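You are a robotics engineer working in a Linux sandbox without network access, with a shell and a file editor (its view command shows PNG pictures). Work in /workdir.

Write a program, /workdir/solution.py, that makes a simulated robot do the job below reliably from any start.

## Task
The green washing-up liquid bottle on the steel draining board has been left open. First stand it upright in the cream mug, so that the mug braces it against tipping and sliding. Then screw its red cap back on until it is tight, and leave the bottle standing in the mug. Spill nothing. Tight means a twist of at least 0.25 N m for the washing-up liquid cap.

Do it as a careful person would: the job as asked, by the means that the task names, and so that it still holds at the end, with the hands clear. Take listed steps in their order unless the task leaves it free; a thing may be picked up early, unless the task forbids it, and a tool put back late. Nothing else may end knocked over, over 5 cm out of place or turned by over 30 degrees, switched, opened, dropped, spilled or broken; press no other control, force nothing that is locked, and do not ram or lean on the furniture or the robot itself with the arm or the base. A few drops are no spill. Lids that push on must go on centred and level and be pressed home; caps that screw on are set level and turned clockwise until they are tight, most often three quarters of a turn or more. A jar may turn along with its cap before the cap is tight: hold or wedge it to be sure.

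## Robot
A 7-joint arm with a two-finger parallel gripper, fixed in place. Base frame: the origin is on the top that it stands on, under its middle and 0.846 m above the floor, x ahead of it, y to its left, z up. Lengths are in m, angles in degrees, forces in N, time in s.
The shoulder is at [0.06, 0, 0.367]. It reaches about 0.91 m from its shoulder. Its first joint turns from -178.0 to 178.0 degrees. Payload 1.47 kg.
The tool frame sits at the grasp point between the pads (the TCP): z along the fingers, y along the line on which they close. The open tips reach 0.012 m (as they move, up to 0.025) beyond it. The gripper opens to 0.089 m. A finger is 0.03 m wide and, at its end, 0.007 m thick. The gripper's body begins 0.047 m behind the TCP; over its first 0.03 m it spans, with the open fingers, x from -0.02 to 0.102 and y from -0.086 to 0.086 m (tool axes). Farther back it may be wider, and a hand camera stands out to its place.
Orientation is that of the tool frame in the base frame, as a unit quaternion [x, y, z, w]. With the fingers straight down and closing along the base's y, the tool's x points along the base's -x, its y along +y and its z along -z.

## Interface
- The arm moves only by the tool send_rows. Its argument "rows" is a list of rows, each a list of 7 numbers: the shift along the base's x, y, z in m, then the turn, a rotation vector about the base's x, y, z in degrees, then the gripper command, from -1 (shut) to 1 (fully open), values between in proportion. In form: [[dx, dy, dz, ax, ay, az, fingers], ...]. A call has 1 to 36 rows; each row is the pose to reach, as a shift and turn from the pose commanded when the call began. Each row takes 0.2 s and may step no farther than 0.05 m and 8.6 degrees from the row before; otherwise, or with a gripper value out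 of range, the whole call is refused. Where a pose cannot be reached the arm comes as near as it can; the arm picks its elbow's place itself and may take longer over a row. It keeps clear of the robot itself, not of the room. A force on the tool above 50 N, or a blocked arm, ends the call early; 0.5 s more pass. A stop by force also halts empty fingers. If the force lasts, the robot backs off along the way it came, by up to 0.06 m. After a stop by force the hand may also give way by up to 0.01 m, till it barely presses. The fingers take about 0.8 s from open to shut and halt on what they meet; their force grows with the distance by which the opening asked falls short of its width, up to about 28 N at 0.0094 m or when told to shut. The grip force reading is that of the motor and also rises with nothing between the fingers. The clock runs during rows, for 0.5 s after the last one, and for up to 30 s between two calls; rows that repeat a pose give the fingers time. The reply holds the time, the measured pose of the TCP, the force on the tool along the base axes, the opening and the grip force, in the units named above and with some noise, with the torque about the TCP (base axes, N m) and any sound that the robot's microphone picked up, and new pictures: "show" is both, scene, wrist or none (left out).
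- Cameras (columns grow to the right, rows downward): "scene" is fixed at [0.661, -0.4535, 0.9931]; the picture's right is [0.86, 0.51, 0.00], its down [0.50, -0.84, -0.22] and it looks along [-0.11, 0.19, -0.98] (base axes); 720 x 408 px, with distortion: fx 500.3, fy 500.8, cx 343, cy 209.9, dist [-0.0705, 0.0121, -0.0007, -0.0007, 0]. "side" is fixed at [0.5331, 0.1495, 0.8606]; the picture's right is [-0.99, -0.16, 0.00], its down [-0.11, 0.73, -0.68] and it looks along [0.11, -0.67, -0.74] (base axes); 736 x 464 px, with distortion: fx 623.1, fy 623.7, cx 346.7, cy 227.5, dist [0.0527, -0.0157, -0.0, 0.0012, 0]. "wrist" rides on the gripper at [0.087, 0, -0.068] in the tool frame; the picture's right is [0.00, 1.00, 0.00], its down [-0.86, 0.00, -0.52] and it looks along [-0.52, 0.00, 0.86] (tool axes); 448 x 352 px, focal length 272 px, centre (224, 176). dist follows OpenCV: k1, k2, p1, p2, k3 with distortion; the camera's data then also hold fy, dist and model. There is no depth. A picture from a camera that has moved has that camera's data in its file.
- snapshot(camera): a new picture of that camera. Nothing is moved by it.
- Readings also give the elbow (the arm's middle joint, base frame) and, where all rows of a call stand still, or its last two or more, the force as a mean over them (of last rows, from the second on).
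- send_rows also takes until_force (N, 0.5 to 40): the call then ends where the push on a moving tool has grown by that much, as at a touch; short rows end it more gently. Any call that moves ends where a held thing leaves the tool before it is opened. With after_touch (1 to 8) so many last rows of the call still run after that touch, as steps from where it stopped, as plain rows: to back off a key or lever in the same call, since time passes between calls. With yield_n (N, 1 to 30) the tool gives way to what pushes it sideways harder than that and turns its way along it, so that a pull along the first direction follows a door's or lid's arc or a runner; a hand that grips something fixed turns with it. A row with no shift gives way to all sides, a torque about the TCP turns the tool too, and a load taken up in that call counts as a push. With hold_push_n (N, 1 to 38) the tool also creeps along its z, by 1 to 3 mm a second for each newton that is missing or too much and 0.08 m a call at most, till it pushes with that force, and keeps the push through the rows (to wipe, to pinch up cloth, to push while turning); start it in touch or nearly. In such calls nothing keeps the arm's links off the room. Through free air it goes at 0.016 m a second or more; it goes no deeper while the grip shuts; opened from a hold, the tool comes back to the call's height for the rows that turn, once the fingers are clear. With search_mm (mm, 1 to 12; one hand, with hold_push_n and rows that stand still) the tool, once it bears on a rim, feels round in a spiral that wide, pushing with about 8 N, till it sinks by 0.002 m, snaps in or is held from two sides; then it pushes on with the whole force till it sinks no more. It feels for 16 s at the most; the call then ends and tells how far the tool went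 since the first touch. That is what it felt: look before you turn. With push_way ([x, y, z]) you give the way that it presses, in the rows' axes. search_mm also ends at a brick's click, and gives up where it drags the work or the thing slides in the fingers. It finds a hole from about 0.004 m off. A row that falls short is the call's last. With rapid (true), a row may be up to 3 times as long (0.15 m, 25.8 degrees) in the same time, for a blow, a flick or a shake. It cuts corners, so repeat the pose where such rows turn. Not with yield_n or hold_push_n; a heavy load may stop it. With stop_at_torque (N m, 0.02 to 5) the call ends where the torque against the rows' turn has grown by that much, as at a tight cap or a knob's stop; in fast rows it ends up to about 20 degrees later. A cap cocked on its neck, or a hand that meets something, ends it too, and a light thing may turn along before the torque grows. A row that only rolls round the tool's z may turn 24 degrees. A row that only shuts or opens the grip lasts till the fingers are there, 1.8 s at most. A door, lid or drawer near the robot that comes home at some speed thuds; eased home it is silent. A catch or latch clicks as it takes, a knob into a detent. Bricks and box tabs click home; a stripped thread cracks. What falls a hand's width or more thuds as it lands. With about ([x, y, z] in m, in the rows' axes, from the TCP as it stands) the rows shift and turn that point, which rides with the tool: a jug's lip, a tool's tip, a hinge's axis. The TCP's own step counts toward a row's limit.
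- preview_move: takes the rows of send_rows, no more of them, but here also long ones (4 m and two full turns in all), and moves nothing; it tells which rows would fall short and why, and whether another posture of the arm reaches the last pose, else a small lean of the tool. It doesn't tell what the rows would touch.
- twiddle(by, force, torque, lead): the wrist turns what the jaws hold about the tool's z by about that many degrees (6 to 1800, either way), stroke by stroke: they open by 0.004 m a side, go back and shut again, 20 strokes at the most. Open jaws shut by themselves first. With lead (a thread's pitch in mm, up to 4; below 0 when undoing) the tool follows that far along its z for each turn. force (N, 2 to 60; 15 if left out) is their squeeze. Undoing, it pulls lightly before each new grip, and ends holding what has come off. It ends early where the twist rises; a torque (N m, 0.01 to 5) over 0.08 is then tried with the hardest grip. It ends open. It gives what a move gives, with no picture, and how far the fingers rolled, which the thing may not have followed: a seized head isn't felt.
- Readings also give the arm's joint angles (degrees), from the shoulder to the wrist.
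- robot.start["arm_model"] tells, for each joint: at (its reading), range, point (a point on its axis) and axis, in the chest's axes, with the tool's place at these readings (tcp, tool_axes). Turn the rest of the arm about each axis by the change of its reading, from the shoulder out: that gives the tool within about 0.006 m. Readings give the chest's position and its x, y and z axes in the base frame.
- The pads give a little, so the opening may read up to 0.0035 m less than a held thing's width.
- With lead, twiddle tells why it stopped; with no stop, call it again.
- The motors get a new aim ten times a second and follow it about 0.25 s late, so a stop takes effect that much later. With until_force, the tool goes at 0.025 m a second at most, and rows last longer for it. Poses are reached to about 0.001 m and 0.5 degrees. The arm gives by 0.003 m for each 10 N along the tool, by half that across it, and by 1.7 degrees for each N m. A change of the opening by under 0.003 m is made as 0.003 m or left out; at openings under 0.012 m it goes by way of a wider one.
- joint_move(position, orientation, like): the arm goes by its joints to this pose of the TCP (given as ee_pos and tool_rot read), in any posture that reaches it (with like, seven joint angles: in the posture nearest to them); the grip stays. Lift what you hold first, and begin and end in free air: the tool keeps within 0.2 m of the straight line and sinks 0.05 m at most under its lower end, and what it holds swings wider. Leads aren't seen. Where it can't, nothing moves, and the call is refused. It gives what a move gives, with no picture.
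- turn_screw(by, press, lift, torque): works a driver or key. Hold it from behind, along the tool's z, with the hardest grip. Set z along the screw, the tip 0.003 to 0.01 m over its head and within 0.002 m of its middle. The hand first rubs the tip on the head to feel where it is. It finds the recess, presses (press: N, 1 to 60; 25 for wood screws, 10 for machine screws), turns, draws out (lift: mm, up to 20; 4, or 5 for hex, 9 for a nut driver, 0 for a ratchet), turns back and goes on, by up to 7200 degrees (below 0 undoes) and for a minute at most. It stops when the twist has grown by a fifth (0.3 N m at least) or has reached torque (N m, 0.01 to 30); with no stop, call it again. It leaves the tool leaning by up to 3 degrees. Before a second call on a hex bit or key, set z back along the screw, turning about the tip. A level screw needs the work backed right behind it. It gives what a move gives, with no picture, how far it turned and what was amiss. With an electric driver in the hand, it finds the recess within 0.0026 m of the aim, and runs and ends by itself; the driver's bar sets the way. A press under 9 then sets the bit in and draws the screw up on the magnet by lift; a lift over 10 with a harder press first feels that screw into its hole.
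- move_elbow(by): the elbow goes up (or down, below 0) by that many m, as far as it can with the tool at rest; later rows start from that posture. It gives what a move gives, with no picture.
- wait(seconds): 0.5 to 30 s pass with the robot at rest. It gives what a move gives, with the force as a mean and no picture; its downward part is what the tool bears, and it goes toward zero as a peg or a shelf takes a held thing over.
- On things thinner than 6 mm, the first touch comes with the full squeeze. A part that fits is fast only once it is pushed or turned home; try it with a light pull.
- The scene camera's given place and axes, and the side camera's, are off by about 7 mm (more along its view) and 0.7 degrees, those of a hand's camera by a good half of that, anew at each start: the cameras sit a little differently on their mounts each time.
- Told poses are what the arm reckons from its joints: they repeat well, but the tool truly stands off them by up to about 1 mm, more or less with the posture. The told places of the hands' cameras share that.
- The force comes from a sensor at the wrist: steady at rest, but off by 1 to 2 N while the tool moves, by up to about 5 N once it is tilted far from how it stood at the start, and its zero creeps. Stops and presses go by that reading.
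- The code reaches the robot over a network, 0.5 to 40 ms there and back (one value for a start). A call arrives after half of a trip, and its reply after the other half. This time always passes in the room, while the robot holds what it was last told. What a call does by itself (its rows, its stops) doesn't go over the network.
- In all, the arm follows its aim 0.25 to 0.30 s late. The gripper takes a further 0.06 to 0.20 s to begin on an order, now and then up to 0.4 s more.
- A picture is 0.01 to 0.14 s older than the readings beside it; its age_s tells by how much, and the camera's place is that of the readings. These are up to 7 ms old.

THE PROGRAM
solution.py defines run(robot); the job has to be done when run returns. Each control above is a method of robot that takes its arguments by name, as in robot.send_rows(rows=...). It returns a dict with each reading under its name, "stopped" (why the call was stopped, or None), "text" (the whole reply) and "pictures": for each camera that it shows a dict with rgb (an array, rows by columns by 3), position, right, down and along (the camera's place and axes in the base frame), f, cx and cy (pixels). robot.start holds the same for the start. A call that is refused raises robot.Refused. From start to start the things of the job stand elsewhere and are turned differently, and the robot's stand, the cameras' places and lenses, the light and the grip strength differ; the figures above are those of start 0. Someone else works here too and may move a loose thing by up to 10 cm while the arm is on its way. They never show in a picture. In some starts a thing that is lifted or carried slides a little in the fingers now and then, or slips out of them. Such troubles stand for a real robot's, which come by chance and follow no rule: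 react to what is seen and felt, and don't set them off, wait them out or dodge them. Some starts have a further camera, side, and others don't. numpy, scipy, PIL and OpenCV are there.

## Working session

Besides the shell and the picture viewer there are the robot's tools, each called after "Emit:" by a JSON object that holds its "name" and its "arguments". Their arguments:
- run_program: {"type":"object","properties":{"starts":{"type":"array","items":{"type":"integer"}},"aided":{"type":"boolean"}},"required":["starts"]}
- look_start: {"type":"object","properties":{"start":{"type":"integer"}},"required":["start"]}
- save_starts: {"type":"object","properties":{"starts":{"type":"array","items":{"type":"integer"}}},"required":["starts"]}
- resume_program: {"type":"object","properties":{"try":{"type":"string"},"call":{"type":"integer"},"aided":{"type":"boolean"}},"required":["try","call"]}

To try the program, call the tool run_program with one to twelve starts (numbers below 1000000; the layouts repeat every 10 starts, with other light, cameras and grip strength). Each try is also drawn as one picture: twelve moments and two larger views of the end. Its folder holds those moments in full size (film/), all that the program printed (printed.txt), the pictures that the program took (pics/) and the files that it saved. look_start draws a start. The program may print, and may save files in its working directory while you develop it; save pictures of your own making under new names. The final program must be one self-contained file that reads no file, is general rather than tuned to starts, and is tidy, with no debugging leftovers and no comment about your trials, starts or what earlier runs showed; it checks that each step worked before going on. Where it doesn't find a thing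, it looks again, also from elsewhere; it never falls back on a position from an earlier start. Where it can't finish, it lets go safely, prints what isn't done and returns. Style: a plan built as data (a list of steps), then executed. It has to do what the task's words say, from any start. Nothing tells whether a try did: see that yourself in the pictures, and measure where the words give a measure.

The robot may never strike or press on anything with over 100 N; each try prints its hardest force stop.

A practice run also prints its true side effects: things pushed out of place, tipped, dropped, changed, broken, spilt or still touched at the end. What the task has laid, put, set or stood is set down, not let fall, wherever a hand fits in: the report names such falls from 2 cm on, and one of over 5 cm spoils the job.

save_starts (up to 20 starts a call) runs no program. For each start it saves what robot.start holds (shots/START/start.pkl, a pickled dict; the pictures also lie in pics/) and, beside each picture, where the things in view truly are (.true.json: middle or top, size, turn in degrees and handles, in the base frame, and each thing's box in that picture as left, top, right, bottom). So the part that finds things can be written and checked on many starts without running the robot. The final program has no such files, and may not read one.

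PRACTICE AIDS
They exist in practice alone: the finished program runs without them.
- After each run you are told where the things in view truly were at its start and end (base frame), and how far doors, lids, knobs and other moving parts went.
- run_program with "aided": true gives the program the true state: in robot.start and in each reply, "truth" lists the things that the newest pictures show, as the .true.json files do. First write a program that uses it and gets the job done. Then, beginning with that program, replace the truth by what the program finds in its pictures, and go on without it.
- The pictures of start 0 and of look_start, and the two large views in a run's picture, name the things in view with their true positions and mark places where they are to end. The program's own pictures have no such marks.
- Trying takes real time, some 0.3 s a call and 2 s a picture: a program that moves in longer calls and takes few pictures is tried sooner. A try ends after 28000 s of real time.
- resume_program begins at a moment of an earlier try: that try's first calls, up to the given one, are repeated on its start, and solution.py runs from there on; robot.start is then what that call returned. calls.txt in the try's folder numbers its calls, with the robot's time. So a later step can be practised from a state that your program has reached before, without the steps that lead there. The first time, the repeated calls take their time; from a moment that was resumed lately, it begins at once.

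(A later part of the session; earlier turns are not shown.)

```bash
cd /workdir && ls && cat build.sh exp.sh && cat src/head.py src/arm.py
```

```text
build.sh
cam.py
det.py
devlib.py
e1.py
e10.py
e11.py
e12.py
e13.py
e14.py
e15.py
e16.py
e17.py
e18.py
e19.py
e2.py
e20.py
e21.py
e22.py
e23.py
e24.py
e25.py
e26.py
e3.py
e4.py
e5.py
e6.py
e7.py
e8.py
e9.py
exp.sh
g2.py
g3.py
g4.py
gal.py
jr.py
kin.py
last.sh
mont.py
pics
runs
shots
show.py
solution.py
src
src_aided
start0
summ.py
t1.py
t2.py
t3.py
t4.py
t5.py
v
cd /workdir; cat src/head.py src/view.py src/arm.py src/job.py > solution.py; [ "$1" = final ] || cat src/dbg.py >> solution.py; python3 -m pyflakes solution.py 2>/dev/null; python3 -c "import ast;ast.parse(open('solution.py').read())"; wc -l solution.py
cd /workdir; sh build.sh; cat src/exp.py >> solution.py; echo "$1" >> solution.py
"""Stand the washing-up liquid bottle in the mug and screw its cap on tight."""
from collections import Counter, namedtuple

import cv2
import numpy as np
from scipy import ndimage
from scipy.optimize import least_squares
from scipy.signal import fftconvolve
from scipy.spatial.transform import Rotation

MM = 0.001
UP = np.array([0.0, 0.0, 1.0])

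# The draining board, and the front edge of the shelf above it (m, base frame).
BOARD = 0.052
BOARD_MIDDLE, BOARD_HALF = np.array([0.72, -0.32]), 0.32
SHELF_WAY, SHELF_EDGE = np.array([0.707, -0.707, 0.0]), 0.898

# Sizes of the things.
MUG_RADIUS, MUG_WALL = 0.0378, 0.0035
MUG_FLOOR, MUG_RIM = BOARD + 0.007, BOARD + 0.095
HANDLE_REACH, HANDLE_WIDTH, HANDLE_TOP = 0.077, 0.013, BOARD + 0.08
CAP_RADIUS, CAP_HEIGHT = 0.0147, 0.016
SHADED_CAP_RADIUS = 0.01445
COLLAR_RADIUS = 0.015
BELLY_LONG, BELLY_SHORT, FOOT_LONG = 0.0313, 0.0193, 0.022

# Heights on the bottle, above its foot.
BELLY, COLLAR, NECK_GRIP, THREAD, MOUTH, CAP_TOP = 0.108, 0.164, 0.163, 0.1735, 0.183, 0.186

# The robot. The fingertips' lower corner and side edge, and the lens, are in the tool frame.
SHOULDER = np.array([0.06, 0.0, 0.367])
TCP = np.zeros(3)
CORNER = np.array([-0.0145, 0.0, 0.0255])
EDGE = np.array([0.0, -0.0045, 0.0255])
LENS = np.array([0.087, 0.0, -0.068])
FULLY_OPEN = 0.089
TRAVEL = MUG_FLOOR + CAP_TOP + 0.02
ASIDE = np.array([0.66, 0.03])

# Twist (N m) that the wrist has to feel before the cap counts as tight.
TIGHT = 0.30

SPOKES = np.array([(np.cos(angle), np.sin(angle)) for angle in np.radians(range(0, 360, 4))])
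SPOKE_PITCH = 0.1 * MM

Circle = namedtuple("Circle", "middle radius z view")


class Failed(Exception):
    """A step's check has shown that it did not work."""


# ---------------------------------------------------------------- geometry

def level(azimuth):
    return np.array([np.cos(np.radians(azimuth)), np.sin(np.radians(azimuth)), 0.0])


def about(axis, degrees):
    return Rotation.from_rotvec(np.asarray(axis) / np.linalg.norm(axis) * degrees, degrees=True)


def at_height(place, z):
    return np.array([place[0], place[1], z])


def apart(a, b):
    return float(np.hypot(a[0] - b[0], a[1] - b[1]))


def bearing(place):
    """Azimuth of a place as seen from the shoulder."""
    return float(np.degrees(np.arctan2(place[1] - SHOULDER[1], place[0] - SHOULDER[0])))


def axis_gap(a, b):
    """Smallest turn that takes the undirected axis b to a."""
    return (a - b + 90) % 180 - 90


def attitude(azimuth, tilt):
    """Fingers down and leaning out along the azimuth, the hand camera on top."""
    return about(UP, azimuth) * about([0, 1, 0], -tilt) * about([1, 0, 0], 180)


def reachable(point, rot, at=CORNER):
    """Whether the wrist stays within the stretch of the upper arm and forearm."""
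    x, y, z = rot.inv().apply(SHOULDER - point) + at
    return np.hypot(np.hypot(x, y) - 0.076, z + 0.246) < 0.625


def within_reach(point, rot, at=CORNER):
    """The point, drawn in towards the robot as far as its reach demands."""
    while not reachable(point, rot, at):
        point = point - 0.005 * level(bearing(point))
    return point


def least_tilt(point, swing):
    """The least tilt at which the hand reaches a point with this swing to either side."""
    return next((tilt for tilt in (30, 38, 45, 52) if reachable(point, attitude(bearing(point) + swing, tilt))), 60)


def widest_swing(point, tilt, limit):
    return max((swing for swing in range(limit + 1) if reachable(point, attitude(bearing(point) + swing, tilt))),
               default=0)


def clear_of_shelf(point, margin, way=SHELF_WAY):
    """The point, drawn back against a way until it lies the margin in front of the shelf."""
    excess = max(0.0, point @ SHELF_WAY - SHELF_EDGE + margin)
    return point - way * excess / max(0.7, way @ SHELF_WAY)


def hand_outline():
    """Points on the half-open fingers, the gripper's body and the camera (tool frame)."""
    boxes = [((-0.016, 0.016), 0.035, (-0.01, 0.026)), ((-0.02, 0.02), 0.07, (-0.075, -0.01)),
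             ((-0.042, 0.042), 0.06, (-0.28, -0.075)), ((0.04, 0.125), 0.025, (-0.12, -0.055))]
    return np.array([(x, y, z) for xs, half, zs in boxes for x in np.linspace(*xs, 4)
                     for y in np.linspace(-half, half, 7) for z in np.linspace(*zs, 7)])


def clearance(points, posts):
    """Least gap between points and upright posts, each given as (place, radius, top)."""
    return min(np.maximum(np.linalg.norm(points[:, :2] - place, axis=1) - radius, points[:, 2] - top).min()
               for place, radius, top in posts)


# ---------------------------------------------------------------- seeing

class Arm:
    """Moves a chosen point of the hand and keeps track of the commanded pose."""

    def __init__(self, robot):
        self.robot = robot
        self.reply = robot.start
        self.opening = FULLY_OPEN
        self.position, self.rot = self.measured(TCP)

    def measured(self, at=CORNER):
        rot = Rotation.from_quat(self.reply["tool_rot"])
        return np.array(self.reply["ee_pos"]) + rot.apply(at), rot

    def point(self, at=CORNER):
        return self.position + self.rot.apply(at)

    def force(self):
        return np.array(self.reply.get("mean force", self.reply["ft_force"]))

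    def holds(self, narrowest, widest):
        return self.opening == 0 and narrowest < self.reply["width"] < widest

    def follow(self, poses, at=CORNER, hold=0, **options):
        """One call through (point, rotation) poses; returns whether a stop that was asked for ended it."""
        rows = []
        for point, rot in poses + poses[-1:] * hold:
            shift = point - rot.apply(at) - self.position
            turn = (rot * self.rot.inv()).as_rotvec(degrees=True)
            rows.append([*shift.tolist(), *turn.tolist(), 2 * self.opening / FULLY_OPEN - 1])
        self.reply = self.robot.send_rows(rows=rows, **options)
        stopped = self.reply["stopped"]
        self.position, self.rot = self.measured(TCP) if stopped else (point - rot.apply(at), rot)
        if stopped and "asked" not in stopped:
            raise Failed(stopped)
        if "out of reach" in self.reply["text"] and apart(self.measured(TCP)[0], self.position) > 0.003:
            raise Failed("a pose was out of reach")
        return bool(stopped)

    def move(self, point, rot=None, at=CORNER, step=0.03, turn=7.0, **options):
        """Straight move in rows of about the given step (m) and turn (degrees)."""
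        start = self.point(at)
        swing = np.zeros(3) if rot is None else (rot * self.rot.inv()).as_rotvec(degrees=True)
        needed = max(np.linalg.norm(point - start) / step, np.linalg.norm(swing) / turn)
        count = int(np.clip(np.ceil(needed), 1, 33))
        poses = [(start + share * (point - start), Rotation.from_rotvec(share * swing, degrees=True) * self.rot)
                 for share in np.arange(1, count + 1) / count]
        return self.follow(poses, at, **options)

    def home_in(self, point, rot=None, at=CORNER, **options):
        """Move, then take out what the arm's own reading still lacks."""
        self.move(point, rot, at, hold=1, **options)
        self.move(2 * point - self.measured(at)[0], at=at, hold=2)

    def rise_to(self, z, step=0.02, **options):
        if self.point()[2] < z - MM:
            self.move(within_reach(at_height(self.point(), z), self.rot), step=step, **options)

    def feel_down(self, z, at=CORNER, force=2.0, step=0.001):
        """Lower towards a height until something is touched; returns whether it was."""
        return self.move(at_height(self.point(at), z), at=at, step=step, until_force=force)

    def grip(self, opening):
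        self.opening = opening
        self.move(self.point(), hold=2)

    def straighten(self):
        """Bring the elbow back up if it has drifted to one side; the tool stays where it is."""
        joints = self.reply["joint angles"]
        if abs(joints[2]) > 25 and joints[1] > 12:
            self.reply = self.robot.move_elbow(by=0.1)

    def wound_up(self):
        joints = np.abs(self.reply["joint angles"])
        return joints[2] > 70 or joints[4] > 90 or joints[6] > 90

    def unwind(self):
        """Go aside and take up a posture with the elbow up and the wrist mid-range."""
        place, azimuth = at_height(ASIDE, 0.35) - 0.05 * level(bearing(ASIDE)), bearing(ASIDE)
        rot = attitude(azimuth, 20)
        self.move(within_reach(place, self.rot, TCP), at=TCP)
        self.reply = self.robot.joint_move(position=place.tolist(), orientation=rot.as_quat().tolist(),
                                           like=[azimuth, 5, 0, 115, 0, 40, 0])
        self.position, self.rot = self.measured(TCP) if self.reply["stopped"] else (place, rot)


class Press:
    """Bears down with a point of the hand, making up for how the arm gives under the load."""

    STIFFNESS = 1000.0
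    OUTWARD_GIVE = 0.27

    def __init__(self, arm, at):
        """To be made with the hand at rest in free air, where the wrist sensor is zeroed."""
        self.arm, self.at = arm, at
        self.zero = arm.rot.inv().apply([arm.force(), arm.reply["wrist_torque"]])
        self.begin()

    def begin(self):
        self.point, self.rot = self.arm.point(self.at), self.arm.rot
        self.lead, self.lean = np.zeros(3), Rotation.identity()

    def load(self):
        """Force, and torque about the pressing point."""
        force, torque = [self.arm.force(), self.arm.reply["wrist_torque"]] - self.rot.apply(self.zero)
        return force, torque - np.cross(self.rot.apply(self.at), force)

    def pose(self):
        return self.point + self.lead, self.lean * self.rot

    def add_push(self, newtons):
        way = -UP - self.OUTWARD_GIVE * level(bearing(self.point))
        self.lead = self.lead + way * newtons / self.STIFFNESS

    def trim(self, push, gain=0.7, give=0.0):
        """Correct the command by what the last reading lacked in place, attitude and push.

        With give, the hand also yields by that share to what pushes it sideways.
        """
        (point, rot), force = self.arm.measured(self.at), self.load()[0]
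        self.lead = self.lead + at_height(gain * (self.point - point) + give * force / self.STIFFNESS, 0)
        self.lean = Rotation.from_rotvec(gain * (self.rot * rot.inv()).as_rotvec()) * self.lean
        self.add_push(push - force[2])

    def go(self, hold=2, **options):
        return self.arm.move(*self.pose(), at=self.at, step=0.004, hold=hold, **options)

    def relax(self):
        self.lead, self.lean = np.zeros(3), Rotation.identity()
        self.go(hold=1)
```

```bash
cd /workdir && cat src/job.py
```

```text
# ---------------------------------------------------------------- the job

Load = namedtuple("Load", "name tilt height standoff widths home")
NO_LOAD = Load(None, 30, TRAVEL, 0.0, None, None)


class Job:
    """The steps of the job, and what is known so far about the things."""

    STROKE = 84.0
    NECK_WIDTHS = (0.010, 0.028)
    CAP_WIDTHS = (0.026, 0.033)
    VANTAGES = [(0, 0), (0.06, -0.1), (0.08, 0.1), (-0.08, -0.1), (-0.04, 0.14)]

    def __init__(self, robot):
        self.robot, self.arm = robot, Arm(robot)
        self.load, self.mount = NO_LOAD, np.zeros(6)
        self.mug = self.handle = self.first_handle = self.cap = None
        self.bottle = self.belly = self.heading = self.cap_top = self.press = None

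    # Looking

    def wrist_view(self):
        return View(self.arm.reply["pictures"]["wrist"], self.mount)

    def view(self, place, swing=0.0, short=0.0, lift=0.0):
        """Aim the hand camera at a place from above, as far as reach and shelf allow."""
        arm, load, azimuth = self.arm, self.load, bearing(place) + swing
        rot = attitude(azimuth, load.tilt)
        short += load.standoff + 0.0025 * (load.tilt - 30)
        lens = at_height(place, load.height + lift + rot.apply(LENS - CORNER)[2]) - short * level(azimuth)
        arm.rise_to(load.height)
        arm.straighten()
        if load is NO_LOAD:
            arm.opening = FULLY_OPEN
            if arm.wound_up():
                arm.unwind()
        arm.move(within_reach(clear_of_shelf(lens, 0.06), rot, LENS), rot, LENS,
                 step=0.03 if load is NO_LOAD else 0.02, hold=2, show="wrist")
        return self.wrist_view()

    def leads(self, see, last_seen):
        """Places where a thing may be: where it last was, then what wider views suggest."""
        if last_seen is not None:
            yield last_seen
        self.view(ASIDE)
        circle = see(View(self.robot.snapshot(camera="scene")["pictures"]["scene"]), BOARD_MIDDLE, BOARD_HALF)
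        if circle:
            yield circle.middle
        for vantage in BOARD_MIDDLE + self.VANTAGES:
            circle = see(self.view(vantage, lift=0.34 - self.load.height), vantage, 0.25)
            if circle:
                yield circle.middle

    def find(self, name, see, last_seen, **pose):
        """A sighting of a thing from right above it."""
        for place in self.leads(see, last_seen):
            for _ in range(3):
                circle = see(self.view(place, **pose), place, 0.13)
                if not circle:
                    break
                if apart(circle.middle, place) < 0.02:
                    return circle
                place = circle.middle
        raise Failed(f"the {name} is nowhere to be seen")

    def look_at_bottle(self):
        collar = self.find("bottle", see_collar, self.bottle)
        self.bottle = collar.middle
        self.belly, self.heading = see_belly(collar.view, self.bottle, BOARD)

    def look_in_mug(self, capped, swing=0.0):
        """Measure the mug and the bottle in it; returns the view."""
        rim = self.find("mug", see_mug, self.mug, swing=swing)
        self.mug, view = rim.middle, rim.view
        if capped:
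            top = see_cap(view, self.mug, 0.04, MUG_FLOOR + CAP_TOP)
        else:
            top = see_collar(view, self.mug, 0.04, MUG_FLOOR + COLLAR)
        if not top:
            raise Failed(f"no {'capped' if capped else 'open'} bottle stands in the mug")
        self.bottle = top.middle
        self.belly, self.heading = see_belly(view, self.bottle, MUG_FLOOR)
        self.handle = see_handle(view, self.mug)
        self.cap_top = placed_by_size(top, CAP_RADIUS)[2] if capped else None
        return view

    # Handling

    def work_tilt(self):
        return least_tilt(at_height(self.mug, TRAVEL), self.STROKE / 2)

    def take(self, name, tilt, height, standoff, widths):
        """Note what the fingers have just shut on, and where it came from."""
        self.load = Load(name, tilt, height, standoff, widths, (self.arm.point(), self.arm.rot))
        self.check_load()

    def check_load(self):
        if not self.arm.holds(*self.load.widths):
            raise Failed(f"the {self.load.name} is not in the hand")

    def release(self):
        self.load = NO_LOAD
        self.arm.grip(0.046)

    def grip_neck(self, azimuth, tilt):
        arm, grip = self.arm, at_height(self.bottle, BOARD + NECK_GRIP)
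        arm.opening = 0.046
        arm.move(clear_of_shelf(at_height(grip, TRAVEL - 0.015), 0.06, level(azimuth)), attitude(azimuth, tilt))
        arm.move(grip, step=0.012, hold=2, show="wrist")
        collar = see_collar(self.wrist_view(), self.bottle, 0.02)
        if not collar or apart(collar.middle, grip) > 0.005:
            raise Failed("the bottle is not between the fingers")
        arm.grip(0)

    def grip_cap(self, azimuth):
        """Take hold of the cap where it sits on the bottle."""
        arm = self.arm
        arm.opening = 0.046
        arm.move(at_height(self.bottle, TRAVEL), attitude(azimuth, self.work_tilt()))
        arm.move(at_height(self.bottle, self.cap_top - 0.013), step=0.01, hold=2)
        self.press = Press(arm, CORNER)
        arm.grip(0)
        if not arm.holds(*self.CAP_WIDTHS):
            raise Failed("the cap is not between the fingers")

    def plan_cap_grip(self):
        """Azimuth, tilt and fingertip place for the cap that best keep clear of mug and bottle."""
        posts = [(self.mug, MUG_RADIUS + MUG_WALL / 2, MUG_RIM), (self.bottle, BELLY_LONG, MUG_FLOOR + MOUTH)]
        posts += [(self.mug + reach * level(self.handle)[:2], HANDLE_WIDTH, HANDLE_TOP + 0.005)
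                  for reach in (0.05, HANDLE_REACH - HANDLE_WIDTH)]
        outline, over_mug, options = hand_outline() - CORNER, at_height(self.mug, TRAVEL), []
        for tilt, behind in ((self.work_tilt(), 0.001), (15, 0.005), (0, 0.009)):
            if tilt < 30 and widest_swing(over_mug, tilt, 90) < self.STROKE / 2:
                continue
            limit = widest_swing(at_height(self.cap, TRAVEL), tilt, 70)
            for swing in range(-limit, limit + 1):
                azimuth = bearing(self.cap) + swing
                grip = at_height(self.cap, BOARD + 0.003) - behind * level(azimuth)
                gap = clearance(grip + attitude(azimuth, tilt).apply(outline), posts)
                cost = 0.1 * abs(swing) + (self.work_tilt() - tilt) + 4000 * max(0.0, 0.018 - gap)
                options.append((cost, azimuth, tilt, behind))
        return min(options)[1:]

    def let_go(self):
        """After a failure: put a carried thing back where it came from, and lift the hand clear."""
        arm, load = self.arm, self.load
        if load is not NO_LOAD and arm.holds(*load.widths):
            home, rot = load.home
            if apart(home, arm.point()) > 0.01:
                arm.rise_to(load.height)
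                arm.move(within_reach(clear_of_shelf(at_height(home, load.height), 0.11), rot), rot, step=0.02)
                arm.move(at_height(arm.point(), home[2] + 0.025), step=0.005, until_force=3.0)
                arm.move(at_height(home, arm.point()[2]), step=0.015)
            arm.feel_down(home[2] - 0.002, step=0.002)
        self.load = NO_LOAD
        if arm.holds(0.005, FULLY_OPEN):
            self.release()
        arm.rise_to(TRAVEL, step=0.01)

    # Steps

    def survey(self):
        view = View(self.robot.start["pictures"]["scene"])
        circles = [see(view, BOARD_MIDDLE, BOARD_HALF) for see in (see_mug, see_collar, see_cap)]
        self.mug, self.bottle, self.cap = (circle and circle.middle for circle in circles)

    def calibrate(self):
        rims = []
        for pose in (dict(swing=55), dict(short=0.05, lift=0.05), dict(swing=-55)):
            rims.append(self.find("mug", see_mug, self.mug, **pose))
            self.mug = rims[-1].middle
        self.mount = fit_mount(rims)

    def turn_bottle(self):
        """Turn the bottle where it stands until the fingers can reach the flat sides of its neck."""
        for _ in range(4):
            self.look_at_bottle()
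            ahead, tilt = bearing(self.bottle), self.bottle_tilt()
            limit = widest_swing(at_height(self.bottle, TRAVEL - 0.015), tilt, 62)
            wanted = axis_gap(self.heading, ahead)
            if abs(wanted) <= limit:
                return
            side = np.sign(wanted)
            self.grip_neck(ahead + side * limit, tilt)
            self.arm.move(self.arm.point(), attitude(ahead - side * min(limit, (abs(wanted) - limit) / 2), tilt), turn=5)
            self.release()
        raise Failed("the bottle does not turn")

    def bottle_tilt(self):
        return max(least_tilt(at_height(self.bottle, TRAVEL), 28), least_tilt(at_height(self.mug, self.CARRY), 0))

    CARRY = MUG_RIM + NECK_GRIP + 0.025

    def pick_bottle(self):
        arm, ahead, tilt = self.arm, bearing(self.bottle), self.bottle_tilt()
        self.grip_neck(ahead + axis_gap(self.heading, ahead), tilt)
        self.take("bottle", tilt, self.CARRY, 0.05, self.NECK_WIDTHS)
        arm.rise_to(BOARD + NECK_GRIP + 0.025, step=0.008, hold=2)
        self.check_load()
        arm.move(clear_of_shelf(arm.point(), 0.11), step=0.015)

    def place_bottle(self):
        arm = self.arm
        self.mug = self.find("mug", see_mug, self.mug).middle
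        arm.move(at_height(self.mug, self.CARRY), step=0.02, hold=1)
        self.check_load()
        arm.feel_down(MUG_FLOOR + NECK_GRIP - 0.01, force=3.0, step=0.005)
        if arm.point()[2] > MUG_FLOOR + NECK_GRIP + 0.018:
            raise Failed("the bottle did not reach the mug's floor")
        self.release()
        self.bottle = self.mug
        self.look_in_mug(capped=False)
        self.first_handle = self.handle

    def pick_cap(self):
        arm = self.arm
        self.cap = self.find("cap", see_cap, self.cap).middle
        azimuth, tilt, behind = self.plan_cap_grip()
        rot, behind = attitude(azimuth, tilt), behind * level(azimuth)
        arm.opening = 0.046
        arm.move(at_height(self.cap, TRAVEL) - behind, rot)
        arm.move(at_height(self.cap, BOARD + 0.035) - behind, hold=2, show="wrist")
        disc = see_cap(self.wrist_view(), self.cap, 0.03)
        if not disc or apart(disc.middle, self.cap) > 0.01:
            raise Failed("the cap is not under the hand")
        arm.move(at_height(disc.middle, BOARD + 0.003) - behind, step=0.008, hold=1)
        arm.grip(0)
        self.take("cap", tilt, TRAVEL, 0.01, self.CAP_WIDTHS)
        arm.rise_to(TRAVEL)
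        self.check_load()

    def held_cap(self, view):
        """The middle of the held cap's lower rim, in the tool frame."""
        corner, rot = self.arm.measured()
        disc = see_cap(view, corner[:2], 0.012, corner[2] + 0.013)
        if not disc:
            raise Failed("the cap is not to be seen in the hand")
        return CORNER + rot.inv().apply(placed_by_size(disc, SHADED_CAP_RADIUS) - CAP_HEIGHT * UP - corner)

    def set_cap(self):
        """Lower the cap over the neck; where it lands on the mouth instead, try a little aside."""
        arm = self.arm
        for along, across in ((0, 0), (2, 0), (-2, 0), (4, 0), (-4, 0), (0, 3), (0, -3)):
            hold = self.held_cap(self.look_in_mug(capped=False, swing=self.STROKE / 2))
            aim = at_height(self.bottle, MUG_FLOOR + MOUTH + 0.006)
            aim += MM * (along * level(self.heading) + across * level(self.heading + 90))
            arm.home_in(aim, at=hold, step=0.012)
            self.check_load()
            self.press = Press(arm, hold)
            if arm.feel_down(MUG_FLOOR + THREAD - 0.008, hold) and arm.point(hold)[2] < MUG_FLOOR + THREAD + 0.005:
                self.load = NO_LOAD
                return
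        raise Failed("the cap does not go over the neck")

    def screw_cap(self):
        """Turn the cap stroke by stroke under a light push, until the bottle turns along."""
        arm = self.arm
        for _ in range(8):
            if not arm.holds(*self.CAP_WIDTHS):
                self.grip_cap(bearing(self.bottle) + self.STROKE / 2)
            press, before = self.press, self.heading
            press.begin()
            press.trim(14, gain=0)
            press.go()
            for _ in range(2):
                press.trim(14, give=0.7)
                press.rot = about(UP, -self.STROKE / 2) * press.rot
                press.go()
            press.point[2] = arm.measured(press.at)[0][2] + 0.0005
            press.relax()
            self.release()
            self.look_in_mug(capped=True)
            if axis_gap(before - self.STROKE / 2, self.heading) > 0 and self.cap_top < MUG_FLOOR + CAP_TOP + 0.003:
                return
        raise Failed("the cap does not seat")

    def stand_bottle(self, wanted):
        """Lift the bottle a little by its cap and set it in the mug's middle with this heading."""
        arm = self.arm
        for _ in range(4):
            self.look_in_mug(capped=True)
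            goal = self.mug - 0.001 * level(wanted)[:2]
            turn = axis_gap(wanted, self.heading)
            if abs(turn) < 8 and apart(goal, self.bottle) < 0.002:
                return
            self.grip_cap(bearing(self.mug) - turn / 2)
            z = arm.point()[2]
            arm.rise_to(z + 0.004, hold=2)
            arm.move(at_height(goal, z + 0.004), about(UP, turn) * arm.rot, step=0.004, hold=1)
            arm.feel_down(z - 0.004)
            self.release()
        raise Failed("the bottle does not stand as it should")

    def line_up(self):
        self.stand_bottle(bearing(self.mug) + 35)

    def tighten(self):
        """Bear down on the cap, wedge the bottle against the mug's wall and twist the cap home."""
        arm = self.arm
        azimuth = bearing(self.mug) + axis_gap(self.heading, bearing(self.mug))
        inward = -level(azimuth)
        heel = at_height(self.bottle, MUG_FLOOR) + FOOT_LONG * inward
        rot = attitude(azimuth, self.work_tilt()) * about([0, 0, 1], -90)
        arm.opening = 0
        arm.move(at_height(self.bottle, TRAVEL + 0.005), rot, EDGE, turn=8)
        arm.straighten()
        arm.move(at_height(self.bottle, MUG_FLOOR + CAP_TOP + 0.006), rot, EDGE, step=0.01, hold=2)
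        press = Press(arm, EDGE)
        if not arm.feel_down(MUG_FLOOR + CAP_TOP - 0.008, EDGE):
            raise Failed("the cap is not under the fingertips")
        press.point[2] = arm.point(EDGE)[2]
        press.trim(10, gain=0)
        press.go()
        press.trim(15)
        press.point += 0.012 * inward
        axis = CAP_TOP * UP + 0.012 * inward
        press.go()
        for push in (26, 28):
            press.trim(push)
            press.go()
        for turn in [22] + [4] * 7:
            press.trim(28)
            swing = about(UP, -turn)
            press.point, press.rot, axis = heel + swing.apply(press.point - heel), swing * press.rot, swing.apply(axis)
            press.go()
            twist = press.load()[1][2]
            if twist > 0.085:
                break
        press.trim(28)
        poses = []
        for more, turn in ((5, 0), (4, 0), (0, 0), (0, 24), (0, 24), (0, 0), (-5, 0), (-5, 0)):
            press.add_push(more)
            press.rot = about(axis, -turn) * press.rot
            poses.append(press.pose())
        tight = arm.follow(poses, EDGE, rapid=True, stop_at_torque=float(max(0.1, TIGHT - twist)))
        print("burst", round(twist, 3), (arm.reply["stopped"] or "")[:40])
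        if not tight:
            press.relax()
        arm.move(arm.point(EDGE) - at_height(axis, 0), at=EDGE, step=0.003)
        arm.move(at_height(arm.point(EDGE), TRAVEL + 0.005), at=EDGE, step=0.004)
        if not tight:
            raise Failed("the wrist did not feel the full twist")

    def withdraw(self):
        self.look_in_mug(capped=True)
        if apart(self.bottle, self.belly) > 0.004 or apart(self.bottle, self.mug) > 0.018:
            self.stand_bottle(self.heading)
        self.view(ASIDE, lift=0.05)


Step = namedtuple("Step", "aim action tries resume_at")

PLAN = [
    Step("look for the bottle, the mug and the cap", Job.survey, 1, Job.survey),
    Step("calibrate the hand camera on the mug's rim", Job.calibrate, 3, Job.calibrate),
    Step("turn the bottle to suit the hand", Job.turn_bottle, 4, Job.turn_bottle),
    Step("pick up the bottle", Job.pick_bottle, 5, Job.turn_bottle),
    Step("stand the bottle in the mug", Job.place_bottle, 4, Job.turn_bottle),
    Step("pick up the cap", Job.pick_cap, 6, Job.pick_cap),
    Step("set the cap on the neck", Job.set_cap, 3, Job.pick_cap),
    Step("screw the cap down", Job.screw_cap, 2, Job.pick_cap),
    Step("line the bottle up in the mug", Job.line_up, 3, Job.line_up),
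    Step("tighten the cap", Job.tighten, 2, Job.line_up),
    Step("leave the bottle upright and take the hand away", Job.withdraw, 2, Job.withdraw),
]


def run(robot):
    job, failures, index = Job(robot), Counter(), 0
    while index < len(PLAN):
        step = PLAN[index]
        try:
            step.action(job)
            index += 1
        except (Failed, robot.Refused) as reason:
            print(f"Could not {step.aim}: {reason}")
            try:
                job.let_go()
            except (Failed, robot.Refused) as reason:
                print(f"Could not let go as planned: {reason}")
            failures[index] += 1
            if failures[index] >= step.tries:
                print("Not done: " + "; ".join(left.aim for left in PLAN[index:]))
                return
            index = [other.action for other in PLAN].index(step.resume_at)
    print("The bottle stands in the mug with its cap tight.")
```

```bash
cd /workdir && cat src/view.py
```

```text
class View:
    """A picture together with its camera's geometry."""

    def __init__(self, picture, mount=np.zeros(6)):
        """The mount is the camera's error in its own axes: a shift (m) and a turn (radians)."""
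        told = np.array([picture["right"], picture["down"], picture["along"]], float)
        self.picture = picture
        self.position = np.array(picture["position"], float) + mount[:3] @ told
        self.axes = Rotation.from_rotvec(mount[3:]).as_matrix() @ told

    def colours(self, x, y, z):
        """Colours of the points with these coordinates; NaN for those outside the picture."""
        picture = self.picture
        local = (np.stack(np.broadcast_arrays(x, y, z), -1) - self.position) @ self.axes.T
        depth = np.maximum(local[..., 2], 1e-3)
        a, b = local[..., 0] / depth, local[..., 1] / depth
        k1, k2, p1, p2, k3 = picture.get("dist", (0, 0, 0, 0, 0))
        r2 = np.minimum(a * a + b * b, 1.5)
        radial = 1 + r2 * (k1 + r2 * (k2 + r2 * k3))
        u = (a * radial + 2 * p1 * a * b + p2 * (r2 + 2 * a * a)) * picture["f"]
        v = (b * radial + 2 * p2 * a * b + p1 * (r2 + 2 * b * b)) * picture.get("fy", picture["f"])
        pixels = [v + picture["cy"], u + picture["cx"]]
        channels = np.moveaxis(np.asarray(picture["rgb"], np.float32), -1, 0)
        return np.stack([ndimage.map_coordinates(channel, pixels, order=1, cval=np.nan)
                         for channel in channels], -1)

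    def plan(self, middle, half, z):
        """The picture laid out in millimetre cells on the level plane at z."""
        offsets = MM * np.arange(-round(half / MM), round(half / MM) + 1)
        return self.colours(middle[0] + offsets[:, None], middle[1] + offsets[None, :], z)

    def spokes(self, middle, radii, z):
        """Colours along rays that run out from a point of the level plane at z."""
        return self.colours(middle[0] + SPOKES[:, :1] * radii, middle[1] + SPOKES[:, 1:] * radii, z)


def redness(colours):
    """From 0 to 1 for the red of the cap and the collar, in light or in shade."""
    red, green, blue = np.moveaxis(np.nan_to_num(colours), -1, 0)
    return np.clip((red - green - np.abs(green - blue)) / (red + 30) / 0.35, 0, 1)


def slope(image):
    """Gradient over the cells of a plan, as complex numbers."""
    return ndimage.gaussian_filter(image, 1, order=(1, 0)) + 1j * ndimage.gaussian_filter(image, 1, order=(0, 1))


def edge_field(colours):
    """Edges as complex numbers: length up to 1 for their clarity, angle twice their normal's."""
    field = np.nan_to_num(sum(slope(colours[..., channel]) ** 2 for channel in range(3)))
    return field / (np.abs(field) + 12)


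def sample(image, cells):
    """Values of a plan at cells given as complex offsets from its middle."""
    middle = len(image) // 2
    return ndimage.map_coordinates(image, [cells.real + middle, cells.imag + middle], order=1)


def band(inner, outer, turns=0):
    """Kernel that averages over a ring; with 2 turns it matches edges that run round the ring."""
    x, y = MM * np.mgrid[-45:46, -45:46]
    ring = (np.hypot(x, y) >= inner) & (np.hypot(x, y) <= outer)
    return ring * np.exp(-1j * turns * np.arctan2(y, x)) / ring.sum()


def best_match(image, kernel, middle):
    """Place and score of the kernel's best match in a plan around the middle."""
    scores = fftconvolve(image, kernel, "same").real
    cell = np.unravel_index(scores.argmax(), scores.shape)
    return middle + MM * (np.array(cell) - len(scores) // 2), scores.max()


def outward_slope(values):
    return ndimage.gaussian_filter1d(values, 0.4 * MM / SPOKE_PITCH, axis=1, order=1)


def red_outline(colours):
    return outward_slope(1.5 * colours[..., 1] - colours[..., 0])


def rim_outline(colours):
    edges = np.sqrt(np.linalg.norm(outward_slope(colours), axis=-1))
    half_wall = round(MUG_WALL / 2 / SPOKE_PITCH)
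    return np.roll(edges, half_wall, 1) + np.roll(edges, -half_wall, 1)


def fit_circle(view, middle, radius, z, outline, wall=0.0):
    """Fit a circle to the strongest edge on each spoke.

    Where an upright wall below the circle faces the camera, its foot is the edge that shows.
    """
    terms = np.column_stack([SPOKES, np.ones(len(SPOKES))])
    for span in (3 * MM, 2 * MM, 1.5 * MM):
        radii = radius + np.arange(-span - 4 * MM, span + 4 * MM, SPOKE_PITCH)
        facing = SPOKES @ (view.position[:2] - middle) > radius
        colours = view.spokes(middle, radii, z - wall * facing[:, None])
        edges = np.nan_to_num(outline(colours)) * (np.abs(radii - radius) < span)
        found, clarity = radii[edges.argmax(1)] - radius, edges.max(1)
        weight = np.minimum(1, clarity / (0.5 * np.percentile(clarity, 75) + 1e-9)) ** 2
        change = MM * least_squares(lambda guess: weight * (terms @ guess - found / MM), np.zeros(3),
                                    loss="cauchy", f_scale=0.3).x
        middle, radius = middle + change[:2], radius + change[2]
    return Circle(middle, radius, z, view)


def placed_by_size(circle, true_radius):
    """Where a circle of known size has to be for it to look as it does."""
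    lens = circle.view.position
    return lens + (at_height(circle.middle, circle.z) - lens) * true_radius / circle.radius


def see_mug(view, near, half):
    """The mug's rim, or None."""
    kernel = sum(band(edge - 0.8 * MM, edge + 0.8 * MM, 2) / 2
                 for edge in (MUG_RADIUS - MUG_WALL / 2, MUG_RADIUS + MUG_WALL / 2))
    middle, score = best_match(edge_field(view.plan(near, half + 0.045, MUG_RIM)), kernel, near)
    return fit_circle(view, middle, MUG_RADIUS, MUG_RIM, rim_outline) if score > 0.56 else None


def see_cap(view, near, half, z=BOARD + CAP_HEIGHT):
    """The cap's top, a red disc at about this height, or None."""
    kernel = band(0, 0.013) - band(0.018, 0.022)
    middle, score = best_match(redness(view.plan(near, half + 0.025, z)), kernel, near)
    return fit_circle(view, middle, CAP_RADIUS, z, red_outline, CAP_HEIGHT) if score > 0.65 else None


def see_collar(view, near, half, z=BOARD + COLLAR):
    """The red ring round the open bottle's neck, or None."""
    kernel = band(0.0125, 0.0155) - band(0, 0.008) - band(0.019, 0.023)
    middle, score = best_match(redness(view.plan(near, half + 0.025, z)), kernel, near)
    return fit_circle(view, middle, COLLAR_RADIUS, z, red_outline) if score > 0.27 else None


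def see_belly(view, near, foot):
    """Middle and long axis (azimuth) of the bottle's oval belly, which is bluer than the mug."""
    colours = view.plan(near, 0.05, foot + BELLY)
    bare = ndimage.maximum_filter(redness(colours), 5) < 0.5
    edges = edge_field(colours) * bare
    blueness = np.nan_to_num(np.log((colours[..., 2] + 10) / (colours[..., 0] + 10)))
    fading = -slope(blueness) * bare
    fading /= np.abs(fading) + 0.05

    turns = np.exp(1j * np.radians(np.arange(180)))[:, None]
    oval = turns * (SPOKES @ [BELLY_LONG, 1j * BELLY_SHORT]) / MM
    normals = turns * (SPOKES @ [BELLY_SHORT, 1j * BELLY_LONG])
    normals /= np.abs(normals)
    slant = np.abs((oval / normals).imag) + 3
    fits = []
    for offset in 1.5 * (np.array(list(np.ndindex(9, 9))) - 4):
        outline = oval + offset @ [1, 1j]
        match = sample(edges, outline) / normals ** 2 + sample(fading, outline + normals) / normals
        scores = ndimage.gaussian_filter1d((match.real * slant).sum(1), 3, mode="wrap")
        fits.append((scores.max(), near + MM * offset, float(scores.argmax())))
    return max(fits, key=lambda fit: fit[0])[1:]


def see_handle(view, mug):
    """Azimuth of the mug's handle: a yellowish bar with two straight edges."""
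    colours = view.plan(mug, 0.08, HANDLE_TOP)
    yellowness = np.nan_to_num(np.log((colours[..., 1] + 10) / (colours[..., 2] + 10)))
    edges, fading = edge_field(colours), -slope(yellowness)
    fading /= np.abs(fading) + 0.01
    turns = np.exp(1j * np.radians(np.arange(360)))[:, None]
    scores = 0
    for normals in (1j * turns, -1j * turns):
        side = turns * np.arange(46, 66) + normals * HANDLE_WIDTH / 2 / MM
        scores += (sample(edges, side) / normals ** 2 + sample(fading, side) / normals).real.mean(1)
    return float(scores.argmax())


def fit_mount(rims):
    """The hand camera's mounting error that makes several sightings of the mug's rim agree."""
    usual = np.array([0.0025, 0.0025, 0.008, 0.005, 0.005, 0.006])
    sightings = [rim.view.axes @ (placed_by_size(rim, MUG_RADIUS) - rim.view.position) for rim in rims]

    def misfit(error):
        views = [View(rim.view.picture, error * usual) for rim in rims]
        places = np.array([view.position + seen @ view.axes for view, seen in zip(views, sightings)])
        return np.append((places - at_height(places.mean(0), MUG_RIM)) / (0.5 * MM), error)

    fit = least_squares(misfit, np.zeros(6))
    if np.abs(fit.fun).max() > 5:
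        raise Failed("the views of the mug disagree")
    return fit.x * usual


# ---------------------------------------------------------------- moving
```

```bash
cd /workdir && cat src/exp.py src/dbg.py summ.py show.py det.py
```

```text
def wrapd(a): return (a+180)%360-180
def tighten2(self, ramp, turns, swing_by=34, lean=0.012):
    arm = self.arm
    azimuth = bearing(self.mug) + axis_gap(self.heading, bearing(self.mug))
    inward = -level(azimuth)
    heel = at_height(self.bottle, MUG_FLOOR) + FOOT_LONG * inward
    rot = attitude(azimuth, self.work_tilt()) * about([0, 0, 1], -90)
    arm.opening = 0
    arm.move(at_height(self.bottle, TRAVEL + 0.005), rot, EDGE, turn=8)
    arm.straighten()
    arm.move(at_height(self.bottle, MUG_FLOOR + CAP_TOP + 0.006), rot, EDGE, step=0.01, hold=2)
    press = Press(arm, EDGE)
    arm.feel_down(MUG_FLOOR + CAP_TOP - 0.008, EDGE)
    press.point[2] = arm.point(EDGE)[2]
    press.trim(10, gain=0); press.go(); press.trim(15)
    press.point += lean * inward
    axis = CAP_TOP * UP + lean * inward
    press.go()
    for push in (26, 28): press.trim(push); press.go()
    for turn in (22,swing_by-22):
        press.trim(28)
        swing = about(UP, -turn)
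        press.point, press.rot, axis = heel + swing.apply(press.point - heel), swing * press.rot, swing.apply(axis)
        press.go()
    note(self,'jam')
    press.trim(28)
    poses = []
    for more, turn in [(m,0) for m in ramp]+[(0,t) for t in turns]+[(0,0)]+[(-(sum(ramp)+3)/2,0)]*2:
        press.add_push(more)
        press.rot = about(axis, -turn) * press.rot
        poses.append(press.pose())
    try: st=arm.follow(poses, EDGE, rapid=True)
    except Failed as e: st=True; print(str(e)[:100])
    note(self,'burst %s %s'%(ramp,turns))
    if not st: press.relax()
    arm.move(arm.point(EDGE) - at_height(axis, 0), at=EDGE, step=0.003)
    arm.move(at_height(arm.point(EDGE), TRAVEL + 0.005), at=EDGE, step=0.004)
def note(job,tag):
    t=job.robot.truth; B,C,M=t['washing-up liquid bottle'],t['washing-up liquid cap'],t['mug']
    print(tag,'turned',(ZERO-C['yaw']+B['yaw'])%360,'B',B['yaw'],'t',B['tilt'],'M',M['yaw'],M['centre'][:2],'F',job.arm.force().round(0))
def run(robot):
    global ZERO
    spy=Spy(robot); job=Job(spy); spy.snapshot(camera='wrist'); job.mug=np.array(spy.truth['washing-up liquid bottle']['centre'][:2]); job.calibrate()
    T=[(.7,-.247,35),(.706,-.178,36),(.792,-.206,34),(.638,-.242,31),(.754,-.209,19),(.824,-.17,-152),(.634,-.247,14),(.648,-.274,173),(.718,-.18,-147),(.674,-.209,-154)]
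    ZERO=min(T,key=lambda t:apart(t,job.mug))[2]
    for a in ROUNDS:
        job.line_up(); tighten2(job,*a)


import pickle, sys, traceback
class Spy:
    def __init__(s,robot):
        s.r=robot; s.start=robot.start; s.Refused=robot.Refused; s.truth={}; s.log=[]; s.note('start',robot.start,{})
    def note(s,name,o,k):
        t=o.get('truth') or []; t=t['things'] if isinstance(t,dict) else t
        now={x['name']:x for x in t}; s.truth.update(now)
        who=[f.name for f in traceback.extract_stack() if hasattr(Job,f.name) and f.name!='__init__']
        s.log.append(dict(name=name,who=who,o={a:b for a,b in o.items() if a not in('truth','arm_model')},truth=now,k={a:b for a,b in k.items() if a!='rows'}))
    def __getattr__(s,name):
        def f(**k):
            o=getattr(s.r,name)(**k); s.note(name,o,k); return o
        return f
_run=run
def run(robot):
    spy=Spy(robot)
    try: _run(spy)
    finally: pickle.dump(spy.log,open('log.pkl','wb'))
from show import *
def wrap(a,m=360): return (a+m/2)%m-m/2
BN,MN,CN='washing-up liquid bottle','china mug','washing-up liquid cap'
def pos(x): return np.array(x.get('centre',x.get('top')))
def summ(n):
    L=load(n); last={}; ev=[]; turned=None; prev=None; rel={}; m0=None; marks={}
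    for i,e in enumerate(L):
        o=e['o']; t=e['truth']; who=(e['who'] or [''])[0]
        if 'ee_pos' not in o: continue
        R=Rot.from_quat(o['tool_rot']); p=np.array(o['ee_pos']); held=o['grip_force']>8 and o['width']>0.005
        for k,nm in (('B',BN),('M',MN),('C',CN)):
            if nm not in t: continue
            x=pos(t[nm]); near=np.linalg.norm(x-p)<(0.13 if k=='B' else 0.05) and k!='M' and (k=='C')==(o['width']>0.027 or 'cap' in who)
            if held and near and who in('pick_bottle','place_bottle','pick_cap','set_cap'):
                r=R.inv().apply(x-p)
                if k in rel and np.linalg.norm(r-rel[k])>0.0025: ev.append(f"{i}:{k} slid {np.round(R.apply(r-rel[k])*1000).astype(int).tolist()} t{t[nm].get('tilt',0)}")
                rel[k]=r
            elif k in rel:
                del rel[k]
                if o['width']<0.01: ev.append(f"{i}:{k} DROPPED from z{last[k][2]:.3f} to {np.round(x*1000).astype(int).tolist()} t{t[nm].get('tilt',0)}")
            elif k in last and np.linalg.norm(x-last[k])>0.018: ev.append(f"{i}:{who[:8]} {k} moved {np.round((x-last[k])*1000).astype(int).tolist()} t{t[nm].get('tilt',0)}")
            last[k]=x
        if 'mug' in t or MN in t:
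            y=(t.get(MN) or t['mug'])['yaw']; m0=y if m0 is None else m0; dm=wrap(y-m0)
        if BN in t and CN in t:
            cb=t[CN]['yaw']-t[BN]['yaw']
            if who=='set_cap': turned=0
            elif turned is not None and prev is not None: turned-=wrap(cb-prev); marks[who[:5]]=turned
            prev=cb
        if BN in t: bt=t[BN].get('tilt')
        if 'out of reach' in o['text'] and e['name']=='send_rows': ev.append(f'{i}:OOR')
    name=n
    print(name,'calls',len(L),'turned',marks.get('screw'),marks.get('tight'),'mugturn',dm,'btilt',bt,'off',np.round((last['B']-last['M'])*1000).astype(int).tolist()[:2],'; '.join(ev))
if __name__=='__main__':
    for n in tries(*sys.argv[1:]): summ(n)
import pickle,sys,glob,numpy as np
from scipy.spatial.transform import Rotation as Rot
def load(n):
    r,k=n.split('.'); return pickle.load(open(glob.glob(f'/workdir/runs/{int(r):03d}_start{k}/**/log.pkl',recursive=True)[0],'rb'))
def tries(*rs):
    return [f"{r}.{k}" for r in rs for k in sorted(int(d.split('start')[1]) for d in glob.glob(f'/workdir/runs/{int(r):03d}_start*'))]
def tt(t):
    out=[]
    for k,n in (('B','washing-up liquid bottle'),('M','china mug'),('C','washing-up liquid cap')):
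        x=t.get(n)
        if x: out.append('%s %s %s%s'%(k,','.join(str(round(v*1000)) for v in x.get('centre',x.get('top'))),round(x.get('yaw',0)),' t%s'%x['tilt'] if x.get('tilt') else ''))
    return ' | '.join(out)
if __name__=='__main__':
    L=load(sys.argv[1]); lo,hi=(int(sys.argv[2]),int(sys.argv[3])) if len(sys.argv)>2 else (0,999)
    for i,e in enumerate(L):
        o=e['o']
        if not lo<=i<=hi or 'ee_pos' not in o: continue
        c=np.array(o['ee_pos'])+Rot.from_quat(o['tool_rot']).apply([-0.0145,0,0.0255])
        print(i,'%.0f'%o['t'],(e['who'] or [''])[0][:8],','.join('%.0f'%v for v in c*1000),'F%.1f'%o['ft_force'][2],'w%.1f'%(o['width']*1000),'*' if o.get('pictures') else '',tt(e['truth']),(o['stopped'] or '')[15:50],'OOR' if 'out of reach' in o['text'] else '')
from show import *
L=load(sys.argv[1]); key=sys.argv[2]; lo,hi=(int(sys.argv[3]),int(sys.argv[4])) if len(sys.argv)>3 else (0,999)
for i,e in enumerate(L):
    o=e['o']
    if 'ee_pos' in o and (e['who'] or [''])[0].startswith(key) and lo<=i<=hi:
        R=Rot.from_quat(o['tool_rot']); z=R.apply([0,0,1])
        print(i,'az%.0f ti%.0f'%(np.degrees(np.arctan2(z[1],z[0])),np.degrees(np.arccos(-z[2]))),'q',*[round(v) for v in o['joint angles']],'F',*o['ft_force'],'T',*o['wrist_torque'],tt(e['truth']),(o['stopped'] or '')[8:40],[l[:200] for l in o['text'].split('\n') if 'reach' in l] or '')
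```

```bash
cd /workdir && ls runs | tail -40 | tr '\n' ' '; echo; ls runs/033_start20; grep -rhoi "stopped[^\n]\{0,200\}" runs/*/calls.txt | sed 's/[0-9.]\+/N/g' | sort | uniq -c | sort -rn | head; grep -rhi "block" runs/*/printed.txt | cut -c1-260 | head -10; tail -5 runs/033_start20/calls.txt | cut -c1-300
```

```text
018_start0 019_start0 020_start0 021_start0 022_start0 023_start0 024_start0 025_start0 026_start0 027_start0 028_start0 029_start0 030_start0 031_start5 032_start0 032_start1 032_start2 032_start3 032_start4 032_start5 032_start6 032_start7 032_start8 032_start9 033_start20 033_start21 033_start22 033_start23 033_start24 033_start25 033_start26 033_start27 033_start28 033_start29 034_start23 035_start25 036_start20 037_start22 038_start27 039_start28 
calls.txt
film
film.png
log.pkl
pics
printed.txt
solution.py
 99.7 [701.2, -247.2, 270.3] F [0.1, -0.3, 2.8] T [-0.04, 0.02, 0.0] cop [-24.0, 6.0] w 0.0 | B [700, -246, 150] 152.0 0 c-b -116.0 g-c -6 M [700, -247, 59] -152.0 in row 2: the arm was blocked; t
more 104.5 [699.1, -242.8, 271.2] F [0.0, -0.2, 3.8] T [0.01, -0.01, 0.0] cop [-9.0, 11.0] w 0.0136 | B [702, -246, 150] 141.0 0 c-b -116.0 g-c 5 M [700, -247, 59] -152.0 in row 2: the arm was blocked; t
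stopped in row 2: the arm was blocked; the commanded pose is now the measured one
 az -17 err [ 0.5 -0.5] roll -0.0 F [ 1.3  0.2 36.4] T [-0.01  0.03 -0.01] cop [-24.  -1.] w 0.0173 | B [-9.  1.] 163.0 5 c-b -108.0 g-c -72 tip [0. 0.] M -152.0 in row 3: the arm was blocked; t
 az -22 err [1.8 0.2] roll -0.2 F [ 1.6  0.  36. ] T [-0.04  0.04 -0.01] cop [-24.  -2.] w 0.0173 | B [-8. -1.] 158.0 4 c-b -108.0 g-c -72 tip [-0.  1.] M -152.0 in row 4: the arm was blocked; t
37 105.8 [-1.4  1.1 34.8] err [ 1.8 -0.8  0. ] 0.0168 0.1 stopped in row 3: the arm was blocked; the commanded pose is now the measured one
38 115.2 [-1.9  1.4 38. ] err [ 2.6 -1.  -0.3] 0.0168 0.0 stopped in row 16: the arm was blocked; the commanded pose is now the measured one
38 119.5 [-2.3  1.5 31.4] err [ 4.9 -2.5  0. ] 0.0168 0.1 stopped in row 16: the arm was blocked; the commanded pose is now the measured one
stopped in row 16: the arm was blocked; the commanded pose is now the measured one
100 187.9 s send_rows
101 188.9 s move_elbow
102 192.2 s send_rows
103 193.6 s move_elbow
104 196.5 s send_rows
```

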